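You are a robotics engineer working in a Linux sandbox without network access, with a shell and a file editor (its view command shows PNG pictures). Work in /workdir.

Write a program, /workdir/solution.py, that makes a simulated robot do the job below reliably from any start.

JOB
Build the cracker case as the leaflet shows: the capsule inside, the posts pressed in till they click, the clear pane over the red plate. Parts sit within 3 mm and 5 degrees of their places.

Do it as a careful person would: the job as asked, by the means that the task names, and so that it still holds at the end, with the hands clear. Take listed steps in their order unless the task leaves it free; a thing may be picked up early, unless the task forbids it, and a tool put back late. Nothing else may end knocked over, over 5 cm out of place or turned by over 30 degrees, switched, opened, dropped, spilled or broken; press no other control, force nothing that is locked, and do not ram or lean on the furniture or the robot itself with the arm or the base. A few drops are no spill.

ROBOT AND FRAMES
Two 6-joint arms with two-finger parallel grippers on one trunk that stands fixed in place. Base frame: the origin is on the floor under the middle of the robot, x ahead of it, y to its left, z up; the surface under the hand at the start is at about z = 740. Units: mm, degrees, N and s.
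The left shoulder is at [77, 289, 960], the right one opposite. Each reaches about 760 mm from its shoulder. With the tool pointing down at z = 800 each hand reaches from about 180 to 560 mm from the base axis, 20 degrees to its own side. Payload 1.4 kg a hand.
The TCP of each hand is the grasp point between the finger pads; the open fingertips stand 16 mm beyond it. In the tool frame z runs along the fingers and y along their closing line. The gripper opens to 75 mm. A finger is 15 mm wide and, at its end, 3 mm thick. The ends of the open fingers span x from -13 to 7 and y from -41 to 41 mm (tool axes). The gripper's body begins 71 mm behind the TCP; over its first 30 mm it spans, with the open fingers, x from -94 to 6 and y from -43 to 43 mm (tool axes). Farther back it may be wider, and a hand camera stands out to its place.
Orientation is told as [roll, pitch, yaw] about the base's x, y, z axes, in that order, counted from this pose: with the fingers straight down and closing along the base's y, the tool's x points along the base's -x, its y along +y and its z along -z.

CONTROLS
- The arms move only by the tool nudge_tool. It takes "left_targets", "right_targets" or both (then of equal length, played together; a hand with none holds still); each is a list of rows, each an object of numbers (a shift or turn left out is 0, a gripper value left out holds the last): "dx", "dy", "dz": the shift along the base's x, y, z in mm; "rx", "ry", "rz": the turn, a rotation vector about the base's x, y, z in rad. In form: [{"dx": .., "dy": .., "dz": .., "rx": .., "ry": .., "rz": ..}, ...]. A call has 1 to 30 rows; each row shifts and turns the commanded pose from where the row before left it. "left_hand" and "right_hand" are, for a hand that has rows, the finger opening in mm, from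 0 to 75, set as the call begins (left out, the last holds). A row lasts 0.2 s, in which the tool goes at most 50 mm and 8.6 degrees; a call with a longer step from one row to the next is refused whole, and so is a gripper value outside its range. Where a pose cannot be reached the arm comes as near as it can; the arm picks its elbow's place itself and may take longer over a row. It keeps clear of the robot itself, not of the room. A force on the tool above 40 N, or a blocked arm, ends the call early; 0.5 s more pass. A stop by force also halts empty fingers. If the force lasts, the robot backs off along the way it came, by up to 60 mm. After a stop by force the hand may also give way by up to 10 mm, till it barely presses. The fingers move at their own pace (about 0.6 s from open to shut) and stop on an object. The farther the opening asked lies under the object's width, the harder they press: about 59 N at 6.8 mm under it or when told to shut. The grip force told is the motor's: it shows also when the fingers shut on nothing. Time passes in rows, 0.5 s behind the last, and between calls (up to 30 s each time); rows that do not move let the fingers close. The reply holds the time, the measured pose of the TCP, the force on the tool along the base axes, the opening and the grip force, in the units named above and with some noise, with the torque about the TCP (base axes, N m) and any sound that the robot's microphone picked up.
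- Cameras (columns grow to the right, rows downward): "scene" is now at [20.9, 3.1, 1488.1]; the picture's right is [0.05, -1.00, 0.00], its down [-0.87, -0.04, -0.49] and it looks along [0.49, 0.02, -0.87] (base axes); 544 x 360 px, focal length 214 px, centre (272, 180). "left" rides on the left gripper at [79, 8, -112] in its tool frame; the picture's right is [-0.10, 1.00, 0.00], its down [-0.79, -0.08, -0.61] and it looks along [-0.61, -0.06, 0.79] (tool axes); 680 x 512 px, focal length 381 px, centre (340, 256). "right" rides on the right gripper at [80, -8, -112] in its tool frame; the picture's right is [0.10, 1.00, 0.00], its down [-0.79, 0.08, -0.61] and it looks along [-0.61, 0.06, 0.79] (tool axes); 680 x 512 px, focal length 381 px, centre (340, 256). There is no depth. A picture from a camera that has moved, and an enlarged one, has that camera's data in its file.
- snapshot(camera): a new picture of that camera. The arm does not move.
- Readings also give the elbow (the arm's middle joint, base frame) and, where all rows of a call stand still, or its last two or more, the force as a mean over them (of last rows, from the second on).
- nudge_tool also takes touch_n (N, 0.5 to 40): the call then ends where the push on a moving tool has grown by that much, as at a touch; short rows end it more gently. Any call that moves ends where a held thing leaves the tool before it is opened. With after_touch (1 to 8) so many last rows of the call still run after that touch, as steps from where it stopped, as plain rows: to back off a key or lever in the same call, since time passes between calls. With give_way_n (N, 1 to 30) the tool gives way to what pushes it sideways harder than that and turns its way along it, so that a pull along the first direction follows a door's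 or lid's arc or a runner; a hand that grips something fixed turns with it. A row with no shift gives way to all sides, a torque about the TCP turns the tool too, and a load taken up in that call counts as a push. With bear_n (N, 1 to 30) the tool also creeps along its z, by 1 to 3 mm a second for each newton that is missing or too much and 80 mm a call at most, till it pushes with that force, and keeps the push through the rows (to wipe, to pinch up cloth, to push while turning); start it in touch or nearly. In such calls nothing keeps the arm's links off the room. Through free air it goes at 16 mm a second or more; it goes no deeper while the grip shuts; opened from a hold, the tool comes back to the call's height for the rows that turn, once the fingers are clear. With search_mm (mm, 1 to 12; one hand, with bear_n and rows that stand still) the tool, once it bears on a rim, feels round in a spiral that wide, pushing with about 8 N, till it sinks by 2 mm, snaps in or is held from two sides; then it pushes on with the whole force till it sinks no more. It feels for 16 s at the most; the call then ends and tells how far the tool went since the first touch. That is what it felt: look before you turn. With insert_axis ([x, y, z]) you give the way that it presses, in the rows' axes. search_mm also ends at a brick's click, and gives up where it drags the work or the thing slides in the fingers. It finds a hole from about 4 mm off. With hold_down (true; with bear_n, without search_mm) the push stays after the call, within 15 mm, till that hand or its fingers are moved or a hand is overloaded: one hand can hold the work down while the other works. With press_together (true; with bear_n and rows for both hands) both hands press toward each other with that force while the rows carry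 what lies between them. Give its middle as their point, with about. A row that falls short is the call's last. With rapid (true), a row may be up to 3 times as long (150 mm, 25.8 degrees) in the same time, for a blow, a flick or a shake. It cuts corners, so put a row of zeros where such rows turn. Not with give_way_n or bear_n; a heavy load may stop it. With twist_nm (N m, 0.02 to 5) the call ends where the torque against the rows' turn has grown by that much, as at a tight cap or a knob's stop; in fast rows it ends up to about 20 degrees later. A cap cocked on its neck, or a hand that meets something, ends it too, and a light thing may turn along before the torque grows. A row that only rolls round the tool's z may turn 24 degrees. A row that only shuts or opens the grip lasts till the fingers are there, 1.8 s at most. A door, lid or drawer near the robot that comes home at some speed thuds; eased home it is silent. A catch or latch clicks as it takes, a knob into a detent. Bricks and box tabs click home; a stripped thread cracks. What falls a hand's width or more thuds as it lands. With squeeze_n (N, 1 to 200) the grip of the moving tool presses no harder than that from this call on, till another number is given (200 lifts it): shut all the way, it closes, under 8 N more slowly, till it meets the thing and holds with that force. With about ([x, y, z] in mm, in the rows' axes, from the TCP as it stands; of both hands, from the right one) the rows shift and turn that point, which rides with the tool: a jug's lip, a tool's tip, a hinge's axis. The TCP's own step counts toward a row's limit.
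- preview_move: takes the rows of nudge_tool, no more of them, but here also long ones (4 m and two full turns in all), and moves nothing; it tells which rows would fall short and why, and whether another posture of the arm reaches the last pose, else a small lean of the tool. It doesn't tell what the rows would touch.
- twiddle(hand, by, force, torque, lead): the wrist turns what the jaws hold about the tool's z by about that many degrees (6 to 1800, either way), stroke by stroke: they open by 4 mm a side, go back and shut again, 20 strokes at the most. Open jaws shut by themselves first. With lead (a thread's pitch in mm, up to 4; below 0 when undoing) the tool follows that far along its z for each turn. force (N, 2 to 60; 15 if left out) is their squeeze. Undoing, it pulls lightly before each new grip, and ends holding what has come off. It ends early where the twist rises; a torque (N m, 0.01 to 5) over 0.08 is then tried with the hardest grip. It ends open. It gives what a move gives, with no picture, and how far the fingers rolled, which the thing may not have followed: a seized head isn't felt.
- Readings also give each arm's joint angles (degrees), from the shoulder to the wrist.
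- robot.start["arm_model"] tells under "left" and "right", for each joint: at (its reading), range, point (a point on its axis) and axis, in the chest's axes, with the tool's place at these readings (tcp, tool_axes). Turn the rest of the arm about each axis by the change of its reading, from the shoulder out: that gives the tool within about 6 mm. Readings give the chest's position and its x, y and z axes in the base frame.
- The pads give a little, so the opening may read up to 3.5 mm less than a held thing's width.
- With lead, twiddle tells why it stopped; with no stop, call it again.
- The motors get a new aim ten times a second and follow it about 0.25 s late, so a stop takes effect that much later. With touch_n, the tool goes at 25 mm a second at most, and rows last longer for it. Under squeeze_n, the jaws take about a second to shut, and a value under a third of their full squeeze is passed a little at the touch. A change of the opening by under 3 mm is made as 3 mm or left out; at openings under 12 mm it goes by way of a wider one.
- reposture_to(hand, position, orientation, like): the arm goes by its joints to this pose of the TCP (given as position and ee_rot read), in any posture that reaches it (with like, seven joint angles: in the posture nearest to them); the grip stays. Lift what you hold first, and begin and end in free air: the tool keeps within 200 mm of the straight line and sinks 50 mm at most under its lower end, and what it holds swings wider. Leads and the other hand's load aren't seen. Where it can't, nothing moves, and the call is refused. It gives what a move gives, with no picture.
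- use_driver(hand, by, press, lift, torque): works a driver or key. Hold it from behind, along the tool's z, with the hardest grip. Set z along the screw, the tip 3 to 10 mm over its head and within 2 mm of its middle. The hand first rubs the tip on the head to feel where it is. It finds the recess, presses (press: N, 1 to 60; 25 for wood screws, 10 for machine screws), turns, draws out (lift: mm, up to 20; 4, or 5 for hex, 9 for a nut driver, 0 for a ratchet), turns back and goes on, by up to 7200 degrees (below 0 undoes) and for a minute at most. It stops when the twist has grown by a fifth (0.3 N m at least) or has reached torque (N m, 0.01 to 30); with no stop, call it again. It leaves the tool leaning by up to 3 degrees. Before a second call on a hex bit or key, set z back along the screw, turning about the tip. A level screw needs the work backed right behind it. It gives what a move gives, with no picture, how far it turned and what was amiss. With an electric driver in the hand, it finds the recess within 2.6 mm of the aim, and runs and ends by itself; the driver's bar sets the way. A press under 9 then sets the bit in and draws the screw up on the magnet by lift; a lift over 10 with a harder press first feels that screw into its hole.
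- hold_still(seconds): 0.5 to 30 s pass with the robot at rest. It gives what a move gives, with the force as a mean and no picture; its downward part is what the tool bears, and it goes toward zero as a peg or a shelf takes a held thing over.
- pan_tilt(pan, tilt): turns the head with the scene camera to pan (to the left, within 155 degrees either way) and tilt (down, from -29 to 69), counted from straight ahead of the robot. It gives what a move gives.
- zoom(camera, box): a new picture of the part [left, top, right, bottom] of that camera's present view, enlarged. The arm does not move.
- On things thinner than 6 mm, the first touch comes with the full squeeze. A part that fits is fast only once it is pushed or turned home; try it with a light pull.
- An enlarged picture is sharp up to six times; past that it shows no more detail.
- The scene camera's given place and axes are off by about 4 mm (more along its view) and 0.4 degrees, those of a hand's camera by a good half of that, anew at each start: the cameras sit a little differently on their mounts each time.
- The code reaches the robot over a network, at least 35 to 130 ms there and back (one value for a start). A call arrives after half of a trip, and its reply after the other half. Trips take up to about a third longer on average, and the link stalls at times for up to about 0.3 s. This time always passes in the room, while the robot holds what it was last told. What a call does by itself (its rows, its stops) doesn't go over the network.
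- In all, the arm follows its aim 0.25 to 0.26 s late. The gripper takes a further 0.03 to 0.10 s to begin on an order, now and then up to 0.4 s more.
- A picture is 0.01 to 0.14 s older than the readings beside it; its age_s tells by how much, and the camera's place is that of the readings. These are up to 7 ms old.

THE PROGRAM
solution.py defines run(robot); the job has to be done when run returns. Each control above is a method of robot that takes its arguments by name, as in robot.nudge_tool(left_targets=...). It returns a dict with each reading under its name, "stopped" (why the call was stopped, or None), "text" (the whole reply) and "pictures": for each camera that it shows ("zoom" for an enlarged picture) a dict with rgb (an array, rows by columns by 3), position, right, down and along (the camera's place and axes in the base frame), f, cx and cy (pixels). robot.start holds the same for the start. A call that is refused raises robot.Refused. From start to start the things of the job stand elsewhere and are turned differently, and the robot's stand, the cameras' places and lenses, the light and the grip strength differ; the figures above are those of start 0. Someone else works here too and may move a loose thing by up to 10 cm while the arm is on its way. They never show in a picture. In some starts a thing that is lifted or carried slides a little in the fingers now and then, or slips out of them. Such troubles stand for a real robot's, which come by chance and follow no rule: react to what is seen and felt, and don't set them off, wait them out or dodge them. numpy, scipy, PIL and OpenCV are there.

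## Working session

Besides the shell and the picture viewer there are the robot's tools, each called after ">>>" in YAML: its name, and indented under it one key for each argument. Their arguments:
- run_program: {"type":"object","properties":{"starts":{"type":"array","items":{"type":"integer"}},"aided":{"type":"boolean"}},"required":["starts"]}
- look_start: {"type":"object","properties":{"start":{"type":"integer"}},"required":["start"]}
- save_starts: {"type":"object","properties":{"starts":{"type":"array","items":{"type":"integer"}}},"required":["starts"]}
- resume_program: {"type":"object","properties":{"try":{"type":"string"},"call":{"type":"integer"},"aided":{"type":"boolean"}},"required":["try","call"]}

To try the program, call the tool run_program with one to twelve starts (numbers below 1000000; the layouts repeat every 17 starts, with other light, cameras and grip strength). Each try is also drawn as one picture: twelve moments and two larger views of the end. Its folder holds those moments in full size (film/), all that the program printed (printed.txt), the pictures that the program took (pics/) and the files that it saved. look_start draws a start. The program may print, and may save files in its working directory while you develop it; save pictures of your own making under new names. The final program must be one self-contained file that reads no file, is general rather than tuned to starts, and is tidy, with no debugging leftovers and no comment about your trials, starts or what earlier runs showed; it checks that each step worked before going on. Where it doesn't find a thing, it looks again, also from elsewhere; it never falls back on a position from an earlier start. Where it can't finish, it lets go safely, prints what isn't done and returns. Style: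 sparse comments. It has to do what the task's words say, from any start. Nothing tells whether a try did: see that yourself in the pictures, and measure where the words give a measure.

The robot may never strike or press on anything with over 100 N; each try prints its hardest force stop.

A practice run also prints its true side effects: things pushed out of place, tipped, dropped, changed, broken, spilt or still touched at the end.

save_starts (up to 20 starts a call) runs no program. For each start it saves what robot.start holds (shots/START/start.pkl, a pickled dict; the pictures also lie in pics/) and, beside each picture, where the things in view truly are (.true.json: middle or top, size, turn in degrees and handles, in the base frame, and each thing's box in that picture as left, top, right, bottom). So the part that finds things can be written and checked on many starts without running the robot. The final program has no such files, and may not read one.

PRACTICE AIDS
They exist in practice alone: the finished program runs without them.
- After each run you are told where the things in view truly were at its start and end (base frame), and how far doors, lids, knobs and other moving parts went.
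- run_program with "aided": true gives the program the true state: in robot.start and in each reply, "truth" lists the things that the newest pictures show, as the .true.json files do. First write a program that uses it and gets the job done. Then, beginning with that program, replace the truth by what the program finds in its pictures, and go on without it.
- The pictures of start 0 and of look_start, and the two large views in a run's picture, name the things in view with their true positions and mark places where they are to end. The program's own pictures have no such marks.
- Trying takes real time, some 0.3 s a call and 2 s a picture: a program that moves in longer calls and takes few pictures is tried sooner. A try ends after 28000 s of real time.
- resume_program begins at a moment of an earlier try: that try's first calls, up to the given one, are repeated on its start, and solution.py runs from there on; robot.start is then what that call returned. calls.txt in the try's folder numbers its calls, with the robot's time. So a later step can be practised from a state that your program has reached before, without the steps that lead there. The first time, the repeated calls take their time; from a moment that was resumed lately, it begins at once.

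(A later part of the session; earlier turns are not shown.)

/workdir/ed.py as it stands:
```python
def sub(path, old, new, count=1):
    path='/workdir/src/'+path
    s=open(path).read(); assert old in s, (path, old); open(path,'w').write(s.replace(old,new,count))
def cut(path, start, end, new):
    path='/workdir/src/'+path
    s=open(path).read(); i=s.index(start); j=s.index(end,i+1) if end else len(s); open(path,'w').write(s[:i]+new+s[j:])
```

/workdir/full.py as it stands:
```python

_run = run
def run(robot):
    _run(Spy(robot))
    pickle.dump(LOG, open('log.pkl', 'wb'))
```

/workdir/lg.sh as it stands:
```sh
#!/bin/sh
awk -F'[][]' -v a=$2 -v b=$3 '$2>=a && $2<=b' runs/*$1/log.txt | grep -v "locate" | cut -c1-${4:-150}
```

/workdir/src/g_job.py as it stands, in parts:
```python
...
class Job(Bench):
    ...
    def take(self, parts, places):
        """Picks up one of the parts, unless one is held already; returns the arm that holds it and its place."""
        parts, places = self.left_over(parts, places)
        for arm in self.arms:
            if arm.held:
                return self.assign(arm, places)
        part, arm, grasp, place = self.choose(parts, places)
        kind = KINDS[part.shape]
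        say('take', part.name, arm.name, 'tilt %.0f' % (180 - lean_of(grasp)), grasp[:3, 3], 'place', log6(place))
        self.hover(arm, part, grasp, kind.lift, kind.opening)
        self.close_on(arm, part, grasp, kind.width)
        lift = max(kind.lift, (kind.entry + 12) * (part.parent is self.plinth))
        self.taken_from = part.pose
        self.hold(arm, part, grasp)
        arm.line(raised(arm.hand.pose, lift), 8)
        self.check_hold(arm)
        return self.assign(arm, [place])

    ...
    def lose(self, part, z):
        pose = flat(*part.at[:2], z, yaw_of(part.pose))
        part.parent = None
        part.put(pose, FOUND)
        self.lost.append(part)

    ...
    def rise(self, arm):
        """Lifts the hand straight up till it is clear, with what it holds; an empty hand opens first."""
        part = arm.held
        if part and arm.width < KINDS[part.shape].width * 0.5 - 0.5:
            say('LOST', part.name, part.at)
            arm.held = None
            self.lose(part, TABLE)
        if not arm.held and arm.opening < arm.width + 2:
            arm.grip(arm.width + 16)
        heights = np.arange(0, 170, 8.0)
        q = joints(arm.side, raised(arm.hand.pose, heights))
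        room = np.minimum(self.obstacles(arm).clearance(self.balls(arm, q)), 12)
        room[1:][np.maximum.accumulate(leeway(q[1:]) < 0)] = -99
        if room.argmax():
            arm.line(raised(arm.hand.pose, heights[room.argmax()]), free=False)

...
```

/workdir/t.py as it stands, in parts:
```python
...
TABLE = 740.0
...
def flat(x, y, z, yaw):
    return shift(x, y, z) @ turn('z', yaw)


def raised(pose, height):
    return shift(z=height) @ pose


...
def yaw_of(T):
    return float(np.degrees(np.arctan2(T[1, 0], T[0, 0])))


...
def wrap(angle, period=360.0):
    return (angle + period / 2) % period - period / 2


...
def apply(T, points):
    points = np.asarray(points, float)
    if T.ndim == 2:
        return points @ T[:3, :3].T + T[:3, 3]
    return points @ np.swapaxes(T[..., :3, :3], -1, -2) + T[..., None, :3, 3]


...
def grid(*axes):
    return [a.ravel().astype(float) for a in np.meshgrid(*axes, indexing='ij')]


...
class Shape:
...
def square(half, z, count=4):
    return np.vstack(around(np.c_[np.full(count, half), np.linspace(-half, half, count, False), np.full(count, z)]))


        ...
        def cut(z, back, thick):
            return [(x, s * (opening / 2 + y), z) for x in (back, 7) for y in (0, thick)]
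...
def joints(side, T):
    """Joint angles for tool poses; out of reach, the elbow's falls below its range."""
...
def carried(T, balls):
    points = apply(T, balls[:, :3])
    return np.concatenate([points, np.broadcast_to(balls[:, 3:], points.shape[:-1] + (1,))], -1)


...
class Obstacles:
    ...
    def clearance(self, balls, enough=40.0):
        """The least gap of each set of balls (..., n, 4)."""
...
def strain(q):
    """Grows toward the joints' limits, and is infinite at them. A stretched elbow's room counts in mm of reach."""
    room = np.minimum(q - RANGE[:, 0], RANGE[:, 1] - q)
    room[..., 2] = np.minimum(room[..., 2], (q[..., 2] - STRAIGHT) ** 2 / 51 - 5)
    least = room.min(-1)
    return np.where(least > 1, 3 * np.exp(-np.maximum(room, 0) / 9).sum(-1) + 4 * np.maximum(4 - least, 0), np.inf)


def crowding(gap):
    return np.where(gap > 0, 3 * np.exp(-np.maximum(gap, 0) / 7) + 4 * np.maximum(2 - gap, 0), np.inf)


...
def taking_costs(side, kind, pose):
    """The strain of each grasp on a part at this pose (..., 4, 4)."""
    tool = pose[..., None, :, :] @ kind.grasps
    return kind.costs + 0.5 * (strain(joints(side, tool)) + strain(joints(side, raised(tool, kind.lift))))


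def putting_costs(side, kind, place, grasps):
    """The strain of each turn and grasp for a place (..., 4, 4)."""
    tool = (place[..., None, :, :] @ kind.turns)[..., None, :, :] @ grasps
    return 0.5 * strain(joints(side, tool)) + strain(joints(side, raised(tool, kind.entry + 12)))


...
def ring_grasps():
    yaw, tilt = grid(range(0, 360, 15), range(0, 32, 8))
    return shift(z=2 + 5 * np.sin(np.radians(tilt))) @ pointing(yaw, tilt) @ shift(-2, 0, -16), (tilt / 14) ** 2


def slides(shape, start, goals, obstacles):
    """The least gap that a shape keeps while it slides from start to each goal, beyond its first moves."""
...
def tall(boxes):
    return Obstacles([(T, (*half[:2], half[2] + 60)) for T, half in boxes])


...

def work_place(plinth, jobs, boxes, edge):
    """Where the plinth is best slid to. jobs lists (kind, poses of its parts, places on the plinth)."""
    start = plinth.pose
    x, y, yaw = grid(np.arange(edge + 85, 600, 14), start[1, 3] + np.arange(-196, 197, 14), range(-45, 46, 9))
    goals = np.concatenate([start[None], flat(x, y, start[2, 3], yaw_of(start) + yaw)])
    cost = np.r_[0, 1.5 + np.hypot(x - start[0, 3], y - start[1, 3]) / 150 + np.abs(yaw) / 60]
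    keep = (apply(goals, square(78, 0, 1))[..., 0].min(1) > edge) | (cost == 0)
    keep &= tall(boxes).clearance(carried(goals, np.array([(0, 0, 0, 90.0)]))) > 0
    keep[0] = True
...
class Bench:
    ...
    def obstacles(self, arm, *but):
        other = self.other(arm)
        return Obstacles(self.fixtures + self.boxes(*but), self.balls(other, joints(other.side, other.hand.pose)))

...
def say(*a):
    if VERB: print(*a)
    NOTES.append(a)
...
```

```bash
cd /workdir && sed -i 's/    if VERB: print(\*a)/    if VERB: print(*a,file=sys.stderr)/' plan_sim.py && cat src/[a-h]_*.py src/z_dev.py plan_sim.py > t.py; OMP_NUM_THREADS=1 python3 t.py "[3]" 2>&1 | grep -v "line_up\|at grasp\|width\|entered\|placed\|slide" | cut -c1-160; grep "plinth \[\|rack\|choose\|take" runs/025_start105/log.txt | grep -v fit | cut -c1-150
```

```text
choose [2.] (0,) 0
take the capsule right tilt 20 [ 0.  0. 29.] place [0. 0. 0. 0. 0. 0.]
plinth [534. -97. 764.] 1.0 -> [463. -69. 764.] -8.0
ring right 1.7142941228243975 16.0
plinth off goal [ 0.  0.  0.  0.  0. -0.]
choose [2.  0.5 0.3 0.6 2.2 0.8 0.6 0.8 2.9 0.7 0.6 0.8 2.8 0.5 0.3 0.6] (2, 0, 1, 3) 0
take a post right tilt 12 [  0.   0. 118.] place [-70. -70.   0.   0.   0. 180.]
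choose [2.2 0.7 0.7 2.9 0.7 0.8 2.5 0.5 0.6] (0, 1, 2) 2
take a post right tilt 20 [  0.   0. 118.] place [ 70. -70.   0.  -0.  -0. -90.]
choose [2.2 0.7 2.9 0.6] (0, 1) 1
take a post right tilt 20 [  0.   0. 118.] place [-70.  70.   0.   0.   0.  90.]
choose [2.5] (0,) 0
take a post left tilt 36 [  0.   0. 118.] place [70. 70.  0.  0.  0.  0.]
rack [  0. -38.   0.   0.   0. -20.]
rack grasp right 1.643310322164183 -67.32564161787141 16.0
rack off goal [-0.  0.  0.  0.  0.  0.]
choose [13.3  3.3  1.8 13.3  3.3  1.8 13.3  3.3  1.9] (2, 0, 1) 0
take a blue pane right tilt 32 [  0.   0. 115.] place [-70.   0.   0.  -0.  -0. -90.]
overlook 1.5523954555430135 345.0 42.0 -25.0 340.0 49.93718599376463 -0.0
choose [13.3  3.3 13.3  3.3] (0, 1) 1
take a blue pane right tilt 48 [  0.   0. 115.] place [  0.  70.   0.   0.   0. 180.]
overlook 1.7375684711224915 285.0 54.0 0.0 340.0 70.0 -0.0
choose [13.3] (0,) 0
take a blue pane right tilt 56 [  0.   0. 115.] place [70. -0.  0.  0.  0. 90.]
assign 9.143552986196294 inf
overlook 1.3408442325761034 345.0 42.0 -25.0 340.0 61.13951200264316 -0.0
choose [1.3] (0,) 0
take the clear pane right tilt 24 [  0.   0. 115.] place [  0. -70.   0.   0.   0.   0.]
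overlook 1.3097005873550012 270.0 42.0 25.0 340.0 57.13766972068072 -0.0
choose [2.1] (0,) 0
take the top frame right tilt 20 [68. -0. 23.] place [  0.    0.  118.5   0.    0.    0. ]
overlook 1.902773691236959 345.0 42.0 -25.0 420.0 56.687590702730546 -0.0
choose [1.7] (0,) 0
take the lid left tilt 40 [ 0.  0. 32.] place [  0.    0.  131.5   0.    0.    0. ]
overlook 1.0582900725270963 45.0 42.0 0.0 340.0 62.67146159992308 -0.0
{'plinth': [np.float64(533.9825475935627), np.float64(-97.00015230484361), 1.0], 'frame': [367.0, 135.0, 174.0], 'lid': [653.0, 238.0, 48.0], 'capsule': [346.0,
3 ok  . . . . . . 3.3 13.3 . . .
[7] locate the plinth [7.3 9.4]
[10] choose [2.1] (0,) 0
[10] take the capsule right tilt 20 [ 0.  0. 29.] place [ 0.  0.  0.  0.  0. 60.]
[22] locate the plinth [6.  9.4 7.9 9.4]
[25] choose [2.1] (0,) 0
[25] take the capsule right tilt 20 [ 0.  0. 29.] place [  0.   0.   0.   0.   0. 100.]
[43] plinth [536.9 -96.6 764.2] 0.8422692542514201 -> [466.  -68.6 764.2] -8.15773074574858
[57] choose [1.7 0.5 0.3 0.5 1.9 0.8 0.6 0.8 2.5 0.7 0.6 0.8 2.3 0.5 0.3 0.5] (2, 0, 1, 3) 0
[57] take a post right tilt 12 [  0.   0. 118.] place [-70. -70.   0.   0.   0. 180.]
[81] choose [1.8 0.6 0.7 2.5 0.8 0.8 2.1 0.5 0.5] (0, 1, 2) 2
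[81] take a post right tilt 20 [  0.   0. 118.] place [ 70. -70.   0.   0.   0.  -0.]
[100] choose [1.8 0.6 2.4 0.6] (0, 1) 1
[100] take a post right tilt 20 [  0.   0. 118.] place [-70.  70.   0.   0.   0.  90.]
[122] choose [2.2] (0,) 0
[122] take a post left tilt 36 [  0.   0. 118.] place [70. 70.  0.  0.  0.  0.]
[143] rack [ -0. -38.   0.   0.  -0. -20.]
[143] rack grasp right 1.6637074256596334 -67.11979812125496 16.0
[157] rack off goal [ 3.9 -6.5  0.1 -0.1  0.   0.8]
[157] == checkpoint draw_rack sim 267 real 380
[157] choose [5.9 2.8 1.8 5.9 2.9 1.8 5.9 2.9 1.9] (2, 0, 1) 0
[157] take a blue pane right tilt 32 [  0.   0. 115.] place [-70.   0.   0.  -0.  -0. -90.]
[190] choose [6.8 2.9 6.6 2.9] (1, 0) 0
[190] take a blue pane right tilt 40 [  0.   0. 115.] place [  0.  70.   0.   0.   0. 180.]
[227] choose [5.5] (0,) 0
[227] take a blue pane right tilt 48 [  0.   0. 115.] place [ 70.  -0.   0.  -0.  -0. -90.]
[263] choose [1.3] (0,) 0
[263] take the clear pane right tilt 24 [  0.   0. 115.] place [  0. -70.   0.   0.   0. 180.]
[297] choose [2.1] (0,) 0
[297] take the top frame right tilt 20 [ 0. 68. 23.] place [  0.    0.  118.5   0.    0.   90. ]
[328] choose [1.7] (0,) 0
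[328] take the lid left tilt 32 [ 0.  0. 32.] place [  0.    0.  131.5   0.    0.  180. ]
```

```bash
cd /workdir && python3 - <<'E'
from ed import *
sub('e_plan.py', '''    return 0.5 * strain(joints(side, tool)) + strain(joints(side, raised(tool, kind.entry + 12)))''',
'''    low, needed, high = (strain(joints(side, raised(tool, height))) for height in (0, kind.entry - 6, kind.entry + 12))
    return 0.5 * low + np.minimum(high, needed + 9)''')
cut('e_plan.py', 'def work_place(plinth, jobs, boxes, edge):', None, '''def job_costs(goals, kind, poses, places):
    """For each pose of the plinth, the strain of moving parts of a kind from their poses to their places on it."""
    pairs = np.full((len(goals), len(poses), len(places)), 30.0)
    for side in (1, -1):
        taking = np.array([taking_costs(side, kind, pose) for pose in poses])
        use = np.argsort(taking.min(0))[:60]
        use = use[np.isfinite(taking.min(0)[use])]
        for k, place in enumerate(places if len(use) else ()):
            putting = putting_costs(side, kind, goals @ place, kind.grasps[use]).min(1)
            pairs[:, :, k] = np.minimum(pairs[:, :, k], (putting[:, None] + taking[:, use]).min(-1))
    pairs += np.maximum(pairs - 3, 0)
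    return np.min([pairs[:, range(len(poses)), order].sum(1) for order in itertools.permutations(range(len(places)))], 0)


def work_place(plinth, jobs, boxes, edge):
    """Where the plinth is best slid to. jobs lists (kind, poses of its parts, places on the plinth)."""
    start, obstacles, (grasps, tilts) = plinth.pose, tall(boxes), ring_grasps()

    def best_of(x, y, yaw):
        goals = np.concatenate([start[None], flat(start[0, 3] + x, start[1, 3] + y, start[2, 3], yaw_of(start) + yaw)])
        cost = np.r_[0, 1.5 + np.hypot(x, y) / 150 + np.abs(yaw) / 60]
        on_way, there, now = slides(plinth.shape, start, goals, obstacles)
        free = (on_way > np.minimum(now - 1, 7)) & (there > 7) & (apply(goals, square(78, 0, 1))[..., 0].min(1) > edge)
        free &= obstacles.clearance(carried(goals, np.array([(0, 0, 0, 90.0)]))) > 0
        free[0] = True
        goals, cost = goals[free], (cost + crowding(np.maximum(there, 0) + 4))[free]
        cost[1:] += 0.5 * np.min([tilts + strain(joints(side, raised(start @ grasps, 30))) + strain(joints(side, goals[1:, None] @ grasps))
                                  for side in (1, -1)], (0, 2))
        goal = goals[np.argmin(cost + sum(job_costs(goals, *job) for job in jobs))]
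        return goal, np.r_[(goal - start)[:2, 3], wrap(yaw_of(goal) - yaw_of(start))]

    _, move = best_of(*grid(np.arange(edge + 85, 600, 16) - start[0, 3], range(-192, 193, 16), range(-45, 46, 9)))
    return best_of(*np.array(grid(range(-36, 13, 4), range(-16, 17, 4), range(-9, 10, 3))) + move[:, None])[0]
''')
E
cat src/[a-h]_*.py src/z_dev.py plan_sim.py > t.py; OMP_NUM_THREADS=1 python3 t.py "[3]" 2>&1 | grep  "plinth\|choose\|assign" | cut -c1-160;  time OMP_NUM_THREADS=1 OPENBLAS_NUM_THREADS=1 python3 t.py "range(17)"; grep -h "plinth off goal" runs/02[58]*/log.txt | cut -d' ' -f5-
```

```text
choose [2.] (0,) 0
plinth [534. -97. 764.] 1.0 -> [457. -65. 764.] -8.0
plinth off goal [0. 0. 0. 0. 0. 0.]
choose [1.8 0.5 0.3 0.5 2.  0.8 0.6 0.8 2.8 0.7 0.6 0.8 2.7 0.5 0.3 0.5] (2, 0, 1, 3) 0
choose [2.  0.6 0.7 2.8 0.7 0.8 2.4 0.5 0.5] (0, 1, 2) 2
choose [2.  0.6 2.7 0.6] (0, 1) 1
choose [2.3] (0,) 0
choose [5.6 3.3 1.8 5.6 3.3 1.8 5.6 3.3 1.9] (2, 0, 1) 0
choose [5.6 3.3 5.6 3.3] (0, 1) 1
choose [5.6] (0,) 0
choose [1.3] (0,) 0
choose [2.1] (0,) 0
choose [1.7] (0,) 0
{'plinth': [np.float64(533.9825475935627), np.float64(-97.00015230484361), 1.0], 'frame': [367.0, 135.0, 174.0], 'lid': [653.0, 238.0, 48.0], 'capsule': [346.0,
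0 ok  . . . . . . . 3.0 3.0 . .
1 ok  . . . . . . . 4.0 . . .
2 ok  . . . . . . . 3.2 . . .
3 ok  . . . . . . 3.3 5.6 . . .
4 ok  3.1 . . . . . . . . . .
5 ok  . . . . . . . 3.0 . . .
6 ok  . . . . . . . 3.7 4.9 . .
7 ok  . . . . . . . . . . .
8 ok  2.9 . . . . . . 4.7 . . .
9 ok  3.1 . . . . . . . . . .
10 ok  . . . . . . . . . . .
11 ok  . . . . . . . . 2.9 . .
12 ok  . . . . . . . 3.0 . . .
13 ok  . . . . . . 3.7 4.4 . . .
14 ok  . . . . . . . . . . .
15 ok  . . . . . . . . . . .
16 ok  . . . . . . . 3.2 . . .
[ 4.5  0.8  0.   0.  -0.  -2. ]
[-3.6 -2.7 -0.2  0.  -0.  -0.7]
[ 1.6 -0.4  0.4 -0.   0.   0.4]
[-8.4 -1.   0.4 -0.   0.   0.5]
[-5.8 -1.5 -0.1 -0.   0.1 -0.2]
[ 5.8  0.6 -0.  -0.  -0.1 -0.8]
[ 2.6 -3.1  0.2 -0.  -0.   0.5]
[ 2.8 -4.8 -0.  -0.  -0.  -0.3]
[-1.7 -2.6  0.3 -0.  -0.  -0.8]
[ 7.5  2.1 -0.  -0.  -0.1 -0.6]
[-3.4 -5.5  0.1  0.1  0.  -0.7]
[ 7.3  2.1 -0.  -0.  -0.  -1.1]
[-3.5 -0.6  0.   0.   0.  -0.4]
[-1.1  1.   0.  -0.  -0.  -0.1]
[-0.6  7.9  0.  -0.1  0.  -0.2]
[ 1.2 -1.4  0.2 -0.   0.  -0.2]
[ 2.6 -0.7  0.1 -0.  -0.   1.1]
[ 0.5 -4.5  0.2 -0.   0.  -0.3]
[-2.6  3.4 -0.1 -0.   0.1  0. ]
[ 6.4  6.6  0.1 -0.  -0.  -5.7]
[ 1.2 -0.3  0.1  0.  -0.   0.7]
[ 3.1 -6.  -0.  -0.  -0.  -0.3]
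[ 4.1 -4.8  0.1 -0.  -0.   0.1]
real	1m8.580s
user	2m1.245s
sys	0m8.975s
```

```bash
cd /workdir && sed -i 's/square(78, 0, 1))\[..., 0\].min(1) > edge/square(85, 0, 1))[..., 0].min(1) > edge/' src/e_plan.py && ./lg.sh 028_start116 28 62 | grep -v "slide"; for d in runs/02[58]*; do grep -A12 "\] ring" $d/log.txt | grep "ring\|at grasp\|width" | head -3 | cut -d' ' -f2- | cut -c1-50| tr '\n' ' '; echo; done
```

```text
[29] fit 33 0.2s  plin:0.81/0.74 caps:0.93/0.90 <e capsule 0.6mm 2.0d> <ight hand 2.1mm 0.2d>
[29] placed the capsule [ 0.2 -0.1 -0.5 -1.7  0.9 -0. ]
[29] == checkpoint set_capsule sim 46 real 65
[29] plinth [479.3 -37.7 764.5] -88.53800116493376 -> [340.  -65.7 764.5] -88.53800116493377
[29] ring right 1.3084472469453436 0.0
[31] fit 34 0.2s  plin:0.88/0.88 <he plinth 1.5mm 0.1d> <ight hand 9.4mm 0.2d>
[33] fit 35 0.2s  plin:0.80/0.75
[35] at grasp [-0.7 -0.1 -1.4  0.3  0.  -0.4]
[37] width 43.9
[37] FAILED place_plinth the fingers did not close on the plinth
[47] fit 36 0.1s  plin:0.87/0.86 <he plinth 1.1mm 0.1d>
[47] fit 37 0.1s  plin:0.88/0.86 <he plinth 4.8mm 0.1d>
[47] fit 38 0.1s  <top frame 4.6mm 0.2d>
[47] fit 39 0.1s  <top frame 4.7mm 0.1d>
[47] fit 40 0.1s  <top frame 4.6mm 0.1d>
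[47] fit 41 0.0s  <top frame 4.6mm 0.1d>
[47] fit 42 0.0s  <top frame 4.5mm 0.2d>
[47] fit 43 0.0s 
[47] fit 44 0.0s 
[47] fit 45 0.1s 
[47] fit 46 0.1s 
[47] fit 47 0.0s 
[47] fit 48 0.2s 
[47] fit 49 0.2s 
[47] fit 50 0.2s 
[47] fit 51 0.2s 
[47] fit 52 0.2s 
[47] fit 53 0.2s  <ne holder 28.4mm 0.2d>
[47] fit 54 0.2s 
[50] fit 55 0.4s  plin:0.85/0.83 < 6.2mm 0.2d>
[50] plinth [482.1 -38.  764.1] -88.51858874976003 -> [340.  -66.  764.1] -88.51858874976003
[50] ring right 1.415779513051622 0.0
[53] fit 56 0.2s  plin:0.82/0.77 <ight hand 1.2mm 0.3d>
[54] at grasp [-0.5  1.3  1.6  0.1  0.  -0.1]
[56] width 49.6
ring right 1.002813685452456 0.0 at grasp [-0.4  0.2 -2.3 -0.1  0.1  0.1] width 49.1 
ring right 2.2306380948260767 16.0 at grasp [-1.7 -1.9 -1.5  0.6 -0.3  0.5] width 49.4 
ring left 0.6564735239372012 0.0 at grasp [ 0.1 -0.1 -1.6  0.5 -0.2 -0. ] width 47.9 
ring left 0.5230276067299124 0.0 at grasp [ 0.1 -0.1 -0.1 -0.2 -0.1 -0.2] width 49.7 
ring right 1.7165399104557009 16.0 at grasp [ 0.8 -1.1  0.5  0.3  0.  -0.2] width 48.0 
ring right 0.46336372407696136 0.0 at grasp [-0.8  0.7  0.6  0.1 -0.1  0.6] width 47.9 
ring left 0.8346743579846183 7.999999999999972 at grasp [ 1.  -1.2  0.7 -0.   0.   0.3] width 49.5 
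ring left 0.3030315552170989 0.0 at grasp [ 0.9 -0.2 -0.7  0.  -0.1 -0.3] width 49.5 
ring right 2.1484237324281823 16.0 at grasp [ 0.5  1.2 -2.3  0.4 -0.2 -0.3] width 49.5 
ring right 0.9168912053219178 0.0 at grasp [ 0.  -1.8 -1.   0.1  0.   0.3] width 49.5 
ring right 1.277220355554062 0.0 at grasp [ 1.2 -0.8 -1.5 -0.4  0.1 -0.4] width 49.7 
ring right 0.9107943956518376 0.0 at grasp [-0.2  3.3  1.7 -0.1 -0.1 -0.1] width 49.6 
ring right 0.4598870852409148 0.0 at grasp [ 0.6  1.6 -0.8 -0.2 -0.  -0.2] width 49.6 
ring right 0.997257864910513 7.999999999999972 at grasp [ 0.3 -0.5 -0.8 -0.1 -0.1  0.3] width 49.5 
ring right 1.579764576718772 16.0 at grasp [ 1.9  0.1  0.3 -0.1 -0.   0.2] width 48.1 
ring right 1.696030800603541 16.0 at grasp [-1.6  0.4 -0.5  0.2 -0.2  0.2] width 49.6 
ring left 0.26519208713690334 0.0 at grasp [-1.6 -0.9  0.7 -0.2  0.1  0.1] width 49.7 
ring right 3.1655364390437555 24.0 at grasp [-0.8  0.3 -0.5 -0.1 -0.2  0.1] width 49.0 
ring left 0.4974375895317919 0.0 at grasp [ 0.2  2.5 -0.8 -0.1 -0.2 -0.1] width 48.0 
ring right 1.3084472469453436 0.0 at grasp [-0.7 -0.1 -1.4  0.3  0.  -0.4] width 43.9 
ring left 0.4529961676814157 0.0 at grasp [-0.4  1.4 -0.9  0.3 -0.2  0. ] width 49.7 
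ring left 0.29068529895603623 0.0 at grasp [-0.2 -0.5 -3.3 -0.4 -0.1  0. ] width 49.5 
ring left 0.283693717992593 0.0 at grasp [-0.4  1.4 -1.2 -0.6  0.1 -0.1] width 49.5 
```

```bash
cd /workdir && grep -l "LOST\|slipped" runs/*/log.txt; for d in $(grep -l "LOST\|slipped" runs/*/log.txt | head -3); do echo "== $d"; grep -B9 -m1 "slipped\|LOST" $d | cut -c1-260; done; ls runs | sed 's/.*start//' | sort -n | uniq | tr '\n' ' '
```

```text
runs/023_start43/log.txt
runs/025_start83/log.txt
runs/026_start83/log.txt
== runs/023_start43/log.txt
[272] == checkpoint set_cover sim 474 real 937
[272] choose [1.7] (0,) 0
[272] take the lid left tilt 32 [ 0.  0. 32.] place [  0.    0.  131.5   0.    0.   90. ]
[275] fit 78 0.1s  lid:0.84/0.83 <the lid 4.7mm 1.9d> <left hand 20.6mm 1.8d>
[277] fit 79 0.1s  lid:0.87/0.85 <the lid 1.7mm 0.2d> <left hand 2.3mm 0.2d>
[279] at grasp [-1.3 -0.8 -2.   0.1  0.   0.1]
[280] width 24.2
[282]   * nudge_tool stopped in row 8 (left hand): the held thing left the tool; the commanded pose is now the measured one []
[283] FAILED set_cover the left arm was stopped: stopped in row 8 (left hand): the held thing left the tool; the commanded pose is now the measured one
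[284] LOST the lid [573.4 107.2 899.4]
== runs/025_start83/log.txt
[282] == checkpoint set_cover sim 488 real 776
[282] choose [0.9] (0,) 0
[282] take the lid left tilt 16 [ 0.  0. 32.] place [  0.    0.  131.5  -0.   -0.  -90. ]
[285] fit 107 0.2s  lid:0.88/0.82 <the lid 4.0mm 0.5d> <left hand 4.2mm 0.9d>
[287] fit 108 0.3s  lid:0.88/0.82 <left hand 1.0mm 0.2d>
[289] at grasp [-1.5 -2.6 -1.6 -0.  -0.5  0.1]
[290] width 24.2
[292]   * nudge_tool stopped in row 6 (left hand): the held thing left the tool; the commanded pose is now the measured one []
[293] FAILED set_cover the left arm was stopped: stopped in row 6 (left hand): the held thing left the tool; the commanded pose is now the measured one
[294] LOST the lid [482.1 136.6 884.6]
== runs/026_start83/log.txt
[282] choose [0.9] (0,) 0
[282] take the lid left tilt 16 [ 0.  0. 32.] place [  0.    0.  131.5  -0.   -0.  -90. ]
[285] fit 107 0.2s  lid:0.86/0.79 <the lid 3.6mm 0.5d> <left hand 4.4mm 0.8d>
[287] fit 108 0.2s  lid:0.88/0.83 <the lid 1.4mm 0.4d> <left hand 1.0mm 0.2d>
[290] at grasp [-0.6 -2.2 -2.2  0.1 -0.1  0.2]
[291] width 24.4
[293]   * nudge_tool stopped in row 6 (left hand): the held thing left the tool; the commanded pose is now the measured one []
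[294] FAILED set_cover the left arm was stopped: stopped in row 6 (left hand): the held thing left the tool; the commanded pose is now the measured one
[295] LOST the lid [489.5 138.4 880.6]
0 6 11 17 19 20 21 27 33 35 36 37 38 39 41 43 51 52 54 57 59 60 61 62 63 64 65 67 68 82 83 99 100 102 103 104 105 106 107 108 109 110 111 112 113 114 115 116 118 125 142 
```

```bash
cd /workdir && python3 - <<'E'
from ed import *
sub('g_job.py', "lift = max(kind.lift, (kind.entry + 12) * (part.parent is self.plinth))", "lift = max(kind.lift, (kind.entry + 12) * (np.hypot(*(part.at - self.plinth.at)[:2]) < 110))")
sub('g_job.py', "self.lose(part, TABLE)", "self.lose(part, self.taken_from[2, 3])")
E
./mk.sh full.py
```

```text
(no output)
```

>>> run_program:
  starts: [159,176,122,139,127,132,119,120,121,123,124,126]

```text
start 159: the program ran to its end; ended at 593 s after 345 calls; force stops 0; side effects: none; picture: runs/030_start159/film.png
truly, at the start (base frame, mm): case plinth middle [435.0, 135.0, 755.0], turned 177.0 degrees; blue pane middle [580.0, -180.0, 814.0], turned -101.0 degrees; blue pane middle [448.0, -154.0, 814.0], turned -101.0 degrees; blue pane middle [536.0, -171.0, 814.0], turned -101.0 degrees; clear pane middle [492.0, -163.0, 814.0], turned -101.0 degrees; drying capsule middle [553.0, -37.0, 756.0], turned -91.0 degrees; top frame middle [382.0, 351.0, 750.0], turned -97.0 degrees; case lid middle [560.0, 411.0, 758.0], turned 174.0 degrees; slotted post middle [325.0, -7.0, 820.0], turned -82.0 degrees; slotted post middle [332.0, -58.0, 820.0], turned -82.0 degrees; slotted post middle [339.0, -110.0, 820.0], turned -82.0 degrees; slotted post middle [346.0, -161.0, 820.0], turned -82.0 degrees; white cracker box left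 lid wing middle [335.0, -417.0, 741.0], turned to 0.0 degrees (shut 90.0, open 0.0); white cracker box left back ear middle [325.0, -521.0, 741.0], turned to 0.0 degrees (shut 90.0, open 0.0); white cracker box lid middle [445.0, -420.0, 741.0], turned to 0.0 degrees (shut 90.0, open 0.0); white cracker box back wall middle [445.0, -521.0, 741.0], turned to -0.0 degrees (shut 90.0, open 0.0)
truly, at the end (base frame, mm): case plinth middle [352.0, 142.0, 755.0], turned -162.0 degrees; blue pane middle [418.0, 164.0, 828.0], turned -72.0 degrees; blue pane middle [285.0, 121.0, 828.0], turned -72.0 degrees; drying capsule middle [351.0, 142.0, 780.0], turned -39.0 degrees; top frame middle [352.0, 142.0, 892.0], turned -72.0 degrees; case lid middle [353.0, 142.0, 914.0], turned 108.0 degrees; slotted post middle [264.0, 187.0, 822.0], turned -72.0 degrees; slotted post middle [397.0, 230.0, 822.0], turned 19.0 degrees; slotted post middle [307.0, 54.0, 822.0], turned -162.0 degrees; white cracker box left back ear middle [325.0, -521.0, 741.0], turned to 0.0 degrees (shut 90.0, open 0.0); white cracker box left lid wing middle [335.0, -417.0, 741.0], turned to 0.0 degrees (shut 90.0, open 0.0); white cracker box left side middle [324.0, -627.0, 741.0], turned to 0.0 degrees (shut 90.0, open 0.0); white cracker box back wall middle [445.0, -521.0, 741.0], turned to -0.0 degrees (shut 90.0, open 0.0); white cracker box lid middle [445.0, -420.0, 741.0], turned to 0.0 degrees (shut 90.0, open 0.0); white cracker box left front ear middle [324.0, -734.0, 741.0], turned to -0.0 degrees (shut 90.0, open 0.0); white cracker box lid flap middle [445.0, -324.0, 741.0], turned to 0.0 degrees (shut 90.0, open 0.0)
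truly, parts that move: white cracker box left lid wing turns from 90 (shut) to 0 (open) degrees: 0 at the start, 0 to 0 on the way, 0 at the end; white cracker box left back ear turns from 90 (shut) to 0 (open) degrees: 0 at the start, 0 to 0 on the way, 0 at the end; white cracker box lid turns from 90 (shut) to 0 (open) degrees: 0 at the start, 0 to 0 on the way, 0 at the end; white cracker box back wall turns from 90 (shut) to 0 (open) degrees: -0 at the start, -0 to -0 on the way, -0 at the end; white cracker box left side turns from 90 (shut) to 0 (open) degrees: 0 at the start, 0 to 0 on the way, 0 at the end; white cracker box lid flap turns from 90 (shut) to 0 (open) degrees: 0 at the start, 0 to 0 on the way, 0 at the end; white cracker box right lid wing turns from 90 (shut) to 0 (open) degrees: 0 at the start, 0 to 0 on the way, 0 at the end; white cracker box left front ear turns from 90 (shut) to 0 (open) degrees: -0 at the start, -0 to -0 on the way, -0 at the end
Mishap: the lid is not seen where it was
The cracker case is built.

start 176: the program ran to its end; ended at 630 s after 388 calls; force stops 0; side effects: none; picture: runs/030_start176/film.png
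truly, at the start (base frame, mm): case plinth middle [435.0, 135.0, 755.0], turned 177.0 degrees; blue pane middle [580.0, -180.0, 814.0], turned -101.0 degrees; blue pane middle [448.0, -153.0, 814.0], turned -101.0 degrees; blue pane middle [536.0, -171.0, 814.0], turned -101.0 degrees; clear pane middle [492.0, -162.0, 814.0], turned -101.0 degrees; drying capsule middle [553.0, -36.0, 756.0], turned -91.0 degrees; top frame middle [382.0, 351.0, 750.0], turned -96.0 degrees; case lid middle [559.0, 411.0, 758.0], turned 174.0 degrees; slotted post middle [325.0, -7.0, 820.0], turned -82.0 degrees; slotted post middle [332.0, -58.0, 820.0], turned -82.0 degrees; slotted post middle [339.0, -110.0, 820.0], turned -82.0 degrees; slotted post middle [346.0, -161.0, 820.0], turned -82.0 degrees; white cracker box left lid wing middle [335.0, -417.0, 741.0], turned to 0.0 degrees (shut 90.0, open 0.0); white cracker box left back ear middle [325.0, -521.0, 741.0], turned to 0.0 degrees (shut 90.0, open 0.0); white cracker box lid middle [445.0, -420.0, 741.0], turned to 0.0 degrees (shut 90.0, open 0.0); white cracker box back wall middle [445.0, -521.0, 741.0], turned to -0.0 degrees (shut 90.0, open 0.0)
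truly, at the end (base frame, mm): case plinth middle [423.0, 114.0, 755.0], turned -158.0 degrees; blue pane middle [358.0, 88.0, 828.0], turned -68.0 degrees; drying capsule middle [423.0, 114.0, 780.0], turned -19.0 degrees; top frame middle [424.0, 114.0, 892.0], turned -68.0 degrees; case lid middle [424.0, 115.0, 914.0], turned 112.0 degrees; slotted post middle [461.0, 205.0, 822.0], turned 23.0 degrees; slotted post middle [332.0, 152.0, 822.0], turned -67.0 degrees; slotted post middle [385.0, 22.0, 822.0], turned -157.0 degrees; white cracker box left back ear middle [325.0, -521.0, 741.0], turned to 0.0 degrees (shut 90.0, open 0.0); white cracker box left lid wing middle [335.0, -417.0, 741.0], turned to 0.0 degrees (shut 90.0, open 0.0); white cracker box left side middle [325.0, -627.0, 741.0], turned to 0.0 degrees (shut 90.0, open 0.0); white cracker box back wall middle [445.0, -521.0, 741.0], turned to -0.0 degrees (shut 90.0, open 0.0); white cracker box lid middle [445.0, -420.0, 741.0], turned to 0.0 degrees (shut 90.0, open 0.0); white cracker box left front ear middle [325.0, -734.0, 741.0], turned to -0.0 degrees (shut 90.0, open 0.0); white cracker box lid flap middle [445.0, -324.0, 741.0], turned to 0.0 degrees (shut 90.0, open 0.0); white cracker box middle [445.0, -627.0, 741.0], turned 0.0 degrees
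truly, parts that move: white cracker box left lid wing turns from 90 (shut) to 0 (open) degrees: 0 at the start, 0 to 0 on the way, 0 at the end; white cracker box left back ear turns from 90 (shut) to 0 (open) degrees: 0 at the start, 0 to 0 on the way, 0 at the end; white cracker box lid turns from 90 (shut) to 0 (open) degrees: 0 at the start, 0 to 0 on the way, 0 at the end; white cracker box back wall turns from 90 (shut) to 0 (open) degrees: -0 at the start, -0 to -0 on the way, -0 at the end; white cracker box left side turns from 90 (shut) to 0 (open) degrees: 0 at the start, 0 to 0 on the way, 0 at the end; white cracker box lid flap turns from 90 (shut) to 0 (open) degrees: 0 at the start, 0 to 0 on the way, 0 at the end; white cracker box right lid wing turns from 90 (shut) to 0 (open) degrees: 0 at the start, 0 to 0 on the way, 0 at the end; white cracker box left front ear turns from 90 (shut) to 0 (open) degrees: -0 at the start, -0 to -0 on the way, -0 at the end
Mishap: a blue pane is not seen where it was
Mishap: a blue pane does not go down
The cracker case is built.

start 122: the program ran to its end; ended at 552 s after 329 calls; force stops 0; side effects: none; picture: runs/030_start122/film.png
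truly, at the start (base frame, mm): case plinth middle [534.0, -98.0, 755.0], turned 1.0 degrees; blue pane middle [620.0, -331.0, 814.0], turned -113.0 degrees; blue pane middle [495.0, -279.0, 814.0], turned -113.0 degrees; blue pane middle [578.0, -313.0, 814.0], turned -113.0 degrees; clear pane middle [537.0, -296.0, 814.0], turned -113.0 degrees; drying capsule middle [346.0, -70.0, 756.0], turned 81.0 degrees; top frame middle [367.0, 135.0, 750.0], turned 174.0 degrees; case lid middle [653.0, 238.0, 758.0], turned 48.0 degrees; slotted post middle [321.0, -158.0, 820.0], turned -76.0 degrees; slotted post middle [334.0, -209.0, 820.0], turned -76.0 degrees; slotted post middle [346.0, -259.0, 820.0], turned -76.0 degrees; slotted post middle [359.0, -310.0, 820.0], turned -76.0 degrees; post holder middle [340.0, -234.0, 751.0], turned -76.0 degrees; pane holder middle [558.0, -305.0, 757.0], turned -113.0 degrees; white cracker box lid flap middle [445.0, -474.0, 741.0], turned to 0.0 degrees (shut 90.0, open 0.0); white cracker box left lid wing middle [335.0, -567.0, 741.0], turned to 0.0 degrees (shut 90.0, open 0.0)
truly, at the end (base frame, mm): case plinth middle [455.0, -79.0, 755.0], turned -14.0 degrees; blue pane middle [387.0, -61.0, 828.0], turned -104.0 degrees; drying capsule middle [455.0, -78.0, 780.0], turned 55.0 degrees; top frame middle [456.0, -79.0, 892.0], turned 166.0 degrees; case lid middle [456.0, -78.0, 914.0], turned -14.0 degrees; slotted post middle [371.0, -130.0, 822.0], turned 167.0 degrees; slotted post middle [404.0, 6.0, 822.0], turned 76.0 degrees; white cracker box left lid wing middle [335.0, -567.0, 741.0], turned to 0.0 degrees (shut 90.0, open 0.0); white cracker box lid flap middle [445.0, -474.0, 741.0], turned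 to 0.0 degrees (shut 90.0, open 0.0); white cracker box left back ear middle [325.0, -671.0, 741.0], turned to 0.0 degrees (shut 90.0, open 0.0); post holder middle [339.0, -234.0, 751.0], turned -76.0 degrees; white cracker box lid middle [445.0, -570.0, 741.0], turned to 0.0 degrees (shut 90.0, open 0.0); white cracker box back wall middle [445.0, -671.0, 741.0], turned to -0.0 degrees (shut 90.0, open 0.0); white cracker box left side middle [324.0, -777.0, 741.0], turned to 0.0 degrees (shut 90.0, open 0.0); pane holder middle [518.0, -286.0, 757.0], turned -132.0 degrees
truly, parts that move: white cracker box lid flap turns from 90 (shut) to 0 (open) degrees: 0 at the start, 0 to 0 on the way, 0 at the end; white cracker box left lid wing turns from 90 (shut) to 0 (open) degrees: 0 at the start, 0 to 0 on the way, 0 at the end; white cracker box lid turns from 90 (shut) to 0 (open) degrees: 0 at the start, 0 to 0 on the way, 0 at the end; white cracker box left back ear turns from 90 (shut) to 0 (open) degrees: 0 at the start, 0 to 0 on the way, 0 at the end; white cracker box right lid wing turns from 90 (shut) to 0 (open) degrees: 0 at the start, 0 to 0 on the way, 0 at the end; white cracker box back wall turns from 90 (shut) to 0 (open) degrees: -0 at the start, -0 to -0 on the way, -0 at the end; white cracker box left side turns from 90 (shut) to 0 (open) degrees: 0 at the start, 0 to 0 on the way, 0 at the end
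The cracker case is built.

start 139: the program ran to its end; ended at 463 s after 272 calls; force stops 0; side effects: cc post0 is still touched; cc post3 is still touched; picture: runs/030_start139/film.png
truly, at the start (base frame, mm): case plinth middle [534.0, -98.0, 755.0], turned 1.0 degrees; blue pane middle [620.0, -331.0, 814.0], turned -113.0 degrees; blue pane middle [495.0, -279.0, 814.0], turned -113.0 degrees; blue pane middle [578.0, -313.0, 814.0], turned -113.0 degrees; clear pane middle [537.0, -296.0, 814.0], turned -113.0 degrees; drying capsule middle [346.0, -70.0, 756.0], turned 81.0 degrees; top frame middle [367.0, 135.0, 750.0], turned 174.0 degrees; case lid middle [653.0, 238.0, 758.0], turned 48.0 degrees; slotted post middle [321.0, -158.0, 820.0], turned -76.0 degrees; slotted post middle [334.0, -209.0, 820.0], turned -76.0 degrees; slotted post middle [346.0, -259.0, 820.0], turned -76.0 degrees; slotted post middle [359.0, -310.0, 820.0], turned -76.0 degrees; post holder middle [340.0, -234.0, 751.0], turned -76.0 degrees; pane holder middle [558.0, -305.0, 757.0], turned -113.0 degrees; white cracker box lid flap middle [445.0, -474.0, 741.0], turned to 0.0 degrees (shut 90.0, open 0.0); white cracker box left lid wing middle [335.0, -567.0, 741.0], turned to 0.0 degrees (shut 90.0, open 0.0)
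truly, at the end (base frame, mm): case plinth middle [275.0, -200.0, 773.0], turned -89.0 degrees; blue pane middle [620.0, -331.0, 814.0], turned -113.0 degrees; blue pane middle [495.0, -279.0, 814.0], turned -113.0 degrees; blue pane middle [578.0, -313.0, 814.0], turned -113.0 degrees; clear pane middle [537.0, -296.0, 814.0], turned -113.0 degrees; drying capsule middle [267.0, -202.0, 796.0], turned -5.0 degrees; top frame middle [340.0, 333.0, 750.0], turned -168.0 degrees; case lid middle [653.0, 238.0, 758.0], turned 48.0 degrees; slotted post middle [185.0, -135.0, 816.0], turned 92.0 degrees; slotted post middle [320.0, -275.0, 855.0], turned -88.0 degrees; slotted post middle [317.0, -135.0, 865.0], turned 0.0 degrees; slotted post middle [189.0, -275.0, 806.0], turned -88.0 degrees; white cracker box left lid wing middle [335.0, -567.0, 741.0], turned to 0.0 degrees (shut 90.0, open 0.0); post holder middle [342.0, -277.0, 751.0], turned -74.0 degrees; white cracker box lid flap middle [445.0, -474.0, 741.0], turned to 0.0 degrees (shut 90.0, open 0.0); white cracker box left back ear middle [325.0, -671.0, 741.0], turned to 0.0 degrees (shut 90.0, open 0.0)
truly, parts that move: white cracker box lid flap turns from 90 (shut) to 0 (open) degrees: 0 at the start, 0 to 0 on the way, 0 at the end; white cracker box left lid wing turns from 90 (shut) to 0 (open) degrees: 0 at the start, 0 to 0 on the way, 0 at the end; white cracker box lid turns from 90 (shut) to 0 (open) degrees: 0 at the start, 0 to 0 on the way, 0 at the end; white cracker box left back ear turns from 90 (shut) to 0 (open) degrees: 0 at the start, 0 to 0 on the way, 0 at the end
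Mishap: the left arm was stopped: stopped in row 4 (left hand): the arm was blocked (hand on something outside); the commanded pose is now the measured one
Mishap: the plinth is not found
Mishap: the plinth is not found
Mishap: the plinth is not found
Mishap: the plinth is not found
Not done: a post, a blue pane, a blue pane, a blue pane, the clear pane, the top frame, the lid

start 127: the program ran to its end; ended at 540 s after 318 calls; force stops 0; side effects: none; picture: runs/030_start127/film.png
truly, at the start (base frame, mm): case plinth middle [457.0, -28.0, 755.0], turned 176.0 degrees; blue pane middle [624.0, -268.0, 814.0], turned -85.0 degrees; blue pane middle [489.0, -279.0, 814.0], turned -85.0 degrees; blue pane middle [579.0, -271.0, 814.0], turned -85.0 degrees; clear pane middle [534.0, -275.0, 814.0], turned -85.0 degrees; drying capsule middle [633.0, -53.0, 756.0], turned 40.0 degrees; top frame middle [387.0, 202.0, 750.0], turned -89.0 degrees; case lid middle [578.0, 255.0, 758.0], turned 90.0 degrees; slotted post middle [391.0, -252.0, 820.0], turned -106.0 degrees; slotted post middle [377.0, -302.0, 820.0], turned -106.0 degrees; slotted post middle [363.0, -352.0, 820.0], turned -106.0 degrees; slotted post middle [349.0, -402.0, 820.0], turned -106.0 degrees; white cracker box left lid wing middle [335.0, -567.0, 741.0], turned to 0.0 degrees (shut 90.0, open 0.0); white cracker box left back ear middle [325.0, -671.0, 741.0], turned to 0.0 degrees (shut 90.0, open 0.0); post holder middle [370.0, -327.0, 751.0], turned -106.0 degrees; white cracker box lid flap middle [445.0, -474.0, 741.0], turned to 0.0 degrees (shut 90.0, open 0.0)
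truly, at the end (base frame, mm): case plinth middle [343.0, -75.0, 755.0], turned 175.0 degrees; blue pane middle [274.0, -71.0, 828.0], turned -95.0 degrees; top frame middle [344.0, -76.0, 892.0], turned -95.0 degrees; case lid middle [344.0, -76.0, 914.0], turned -5.0 degrees; slotted post middle [279.0, 0.0, 822.0], turned -95.0 degrees; slotted post middle [268.0, -140.0, 822.0], turned -5.0 degrees; white cracker box left lid wing middle [335.0, -567.0, 741.0], turned to 0.0 degrees (shut 90.0, open 0.0); post holder middle [369.0, -327.0, 751.0], turned -106.0 degrees; white cracker box left back ear middle [325.0, -671.0, 741.0], turned to 0.0 degrees (shut 90.0, open 0.0); white cracker box lid flap middle [445.0, -474.0, 741.0], turned to 0.0 degrees (shut 90.0, open 0.0); white cracker box lid middle [445.0, -570.0, 741.0], turned to 0.0 degrees (shut 90.0, open 0.0); white cracker box back wall middle [445.0, -671.0, 741.0], turned to -0.0 degrees (shut 90.0, open 0.0); white cracker box left side middle [324.0, -777.0, 741.0], turned to 0.0 degrees (shut 90.0, open 0.0)
truly, parts that move: white cracker box left lid wing turns from 90 (shut) to 0 (open) degrees: 0 at the start, 0 to 0 on the way, 0 at the end; white cracker box left back ear turns from 90 (shut) to 0 (open) degrees: 0 at the start, 0 to 0 on the way, 0 at the end; white cracker box lid flap turns from 90 (shut) to 0 (open) degrees: 0 at the start, 0 to 0 on the way, 0 at the end; white cracker box lid turns from 90 (shut) to 0 (open) degrees: 0 at the start, 0 to 0 on the way, 0 at the end; white cracker box right lid wing turns from 90 (shut) to 0 (open) degrees: 0 at the start, 0 to 0 on the way, 0 at the end; white cracker box back wall turns from 90 (shut) to 0 (open) degrees: -0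 at the start, -0 to -0 on the way, -0 at the end; white cracker box left side turns from 90 (shut) to 0 (open) degrees: 0 at the start, 0 to 0 on the way, 0 at the end
The cracker case is built.

start 132: the program ran to its end; ended at 596 s after 352 calls; force stops 0; side effects: none; picture: runs/030_start132/film.png
truly, at the start (base frame, mm): case plinth middle [449.0, 88.0, 755.0], turned -85.0 degrees; blue pane middle [625.0, -153.0, 814.0], turned -99.0 degrees; blue pane middle [492.0, -130.0, 814.0], turned -99.0 degrees; blue pane middle [581.0, -145.0, 814.0], turned -99.0 degrees; clear pane middle [536.0, -138.0, 814.0], turned -99.0 degrees; drying capsule middle [592.0, 151.0, 756.0], turned 26.0 degrees; top frame middle [376.0, 294.0, 750.0], turned -87.0 degrees; case lid middle [571.0, 278.0, 758.0], turned 2.0 degrees; slotted post middle [384.0, -58.0, 820.0], turned -81.0 degrees; slotted post middle [392.0, -110.0, 820.0], turned -81.0 degrees; slotted post middle [401.0, -161.0, 820.0], turned -81.0 degrees; slotted post middle [409.0, -212.0, 820.0], turned -81.0 degrees; white cracker box left lid wing middle [335.0, -417.0, 741.0], turned to 0.0 degrees (shut 90.0, open 0.0); white cracker box left back ear middle [325.0, -521.0, 741.0], turned to 0.0 degrees (shut 90.0, open 0.0); white cracker box lid middle [445.0, -420.0, 741.0], turned to 0.0 degrees (shut 90.0, open 0.0); white cracker box back wall middle [445.0, -521.0, 741.0], turned to -0.0 degrees (shut 90.0, open 0.0)
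truly, at the end (base frame, mm): case plinth middle [345.0, 63.0, 755.0], turned -82.0 degrees; blue pane middle [336.0, 133.0, 828.0], turned -172.0 degrees; clear pane middle [276.0, 54.0, 828.0], turned -82.0 degrees; top frame middle [347.0, 64.0, 892.0], turned 8.0 degrees; case lid middle [347.0, 63.0, 914.0], turned -82.0 degrees; slotted post middle [406.0, 143.0, 822.0], turned 8.0 degrees; slotted post middle [287.0, -16.0, 822.0], turned -172.0 degrees; slotted post middle [267.0, 123.0, 822.0], turned -81.0 degrees; white cracker box left back ear middle [325.0, -521.0, 741.0], turned to 0.0 degrees (shut 90.0, open 0.0); white cracker box left lid wing middle [335.0, -417.0, 741.0], turned to 0.0 degrees (shut 90.0, open 0.0); white cracker box left side middle [325.0, -627.0, 741.0], turned to 0.0 degrees (shut 90.0, open 0.0); white cracker box back wall middle [445.0, -521.0, 741.0], turned to -0.0 degrees (shut 90.0, open 0.0); white cracker box lid middle [445.0, -420.0, 741.0], turned to 0.0 degrees (shut 90.0, open 0.0); white cracker box lid flap middle [445.0, -324.0, 741.0], turned to 0.0 degrees (shut 90.0, open 0.0); white cracker box left front ear middle [325.0, -734.0, 741.0], turned to -0.0 degrees (shut 90.0, open 0.0); white cracker box middle [445.0, -627.0, 741.0], turned 0.0 degrees
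truly, parts that move: white cracker box left lid wing turns from 90 (shut) to 0 (open) degrees: 0 at the start, 0 to 0 on the way, 0 at the end; white cracker box left back ear turns from 90 (shut) to 0 (open) degrees: 0 at the start, 0 to 0 on the way, 0 at the end; white cracker box lid turns from 90 (shut) to 0 (open) degrees: 0 at the start, 0 to 0 on the way, 0 at the end; white cracker box back wall turns from 90 (shut) to 0 (open) degrees: -0 at the start, -0 to -0 on the way, -0 at the end; white cracker box left side turns from 90 (shut) to 0 (open) degrees: 0 at the start, 0 to 0 on the way, 0 at the end; white cracker box lid flap turns from 90 (shut) to 0 (open) degrees: 0 at the start, 0 to 0 on the way, 0 at the end; white cracker box right lid wing turns from 90 (shut) to 0 (open) degrees: 0 at the start, 0 to 0 on the way, 0 at the end; white cracker box left front ear turns from 90 (shut) to 0 (open) degrees: -0 at the start, -0 to -0 on the way, -0 at the end
Mishap: the left arm was stopped: stopped in row 6 (left hand): the held thing left the tool; the commanded pose is now the measured one
The cracker case is built.

start 119: the program ran to its end; ended at 206 s after 121 calls; force stops 0; side effects: none; picture: runs/030_start119/film.png
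truly, at the start (base frame, mm): case plinth middle [524.0, -29.0, 755.0], turned 154.0 degrees; blue pane middle [576.0, -266.0, 814.0], turned -85.0 degrees; blue pane middle [441.0, -277.0, 814.0], turned -85.0 degrees; blue pane middle [531.0, -270.0, 814.0], turned -85.0 degrees; clear pane middle [486.0, -273.0, 814.0], turned -85.0 degrees; drying capsule middle [311.0, -65.0, 756.0], turned 99.0 degrees; top frame middle [399.0, 218.0, 750.0], turned 164.0 degrees; case lid middle [654.0, 306.0, 758.0], turned -67.0 degrees; slotted post middle [353.0, -143.0, 820.0], turned -98.0 degrees; slotted post middle [346.0, -195.0, 820.0], turned -98.0 degrees; slotted post middle [339.0, -246.0, 820.0], turned -98.0 degrees; slotted post middle [331.0, -298.0, 820.0], turned -98.0 degrees; post holder middle [342.0, -221.0, 751.0], turned -98.0 degrees; pane holder middle [508.0, -272.0, 757.0], turned -85.0 degrees; white cracker box lid flap middle [445.0, -424.0, 741.0], turned to 0.0 degrees (shut 90.0, open 0.0); white cracker box left lid wing middle [335.0, -517.0, 741.0], turned to 0.0 degrees (shut 90.0, open 0.0)
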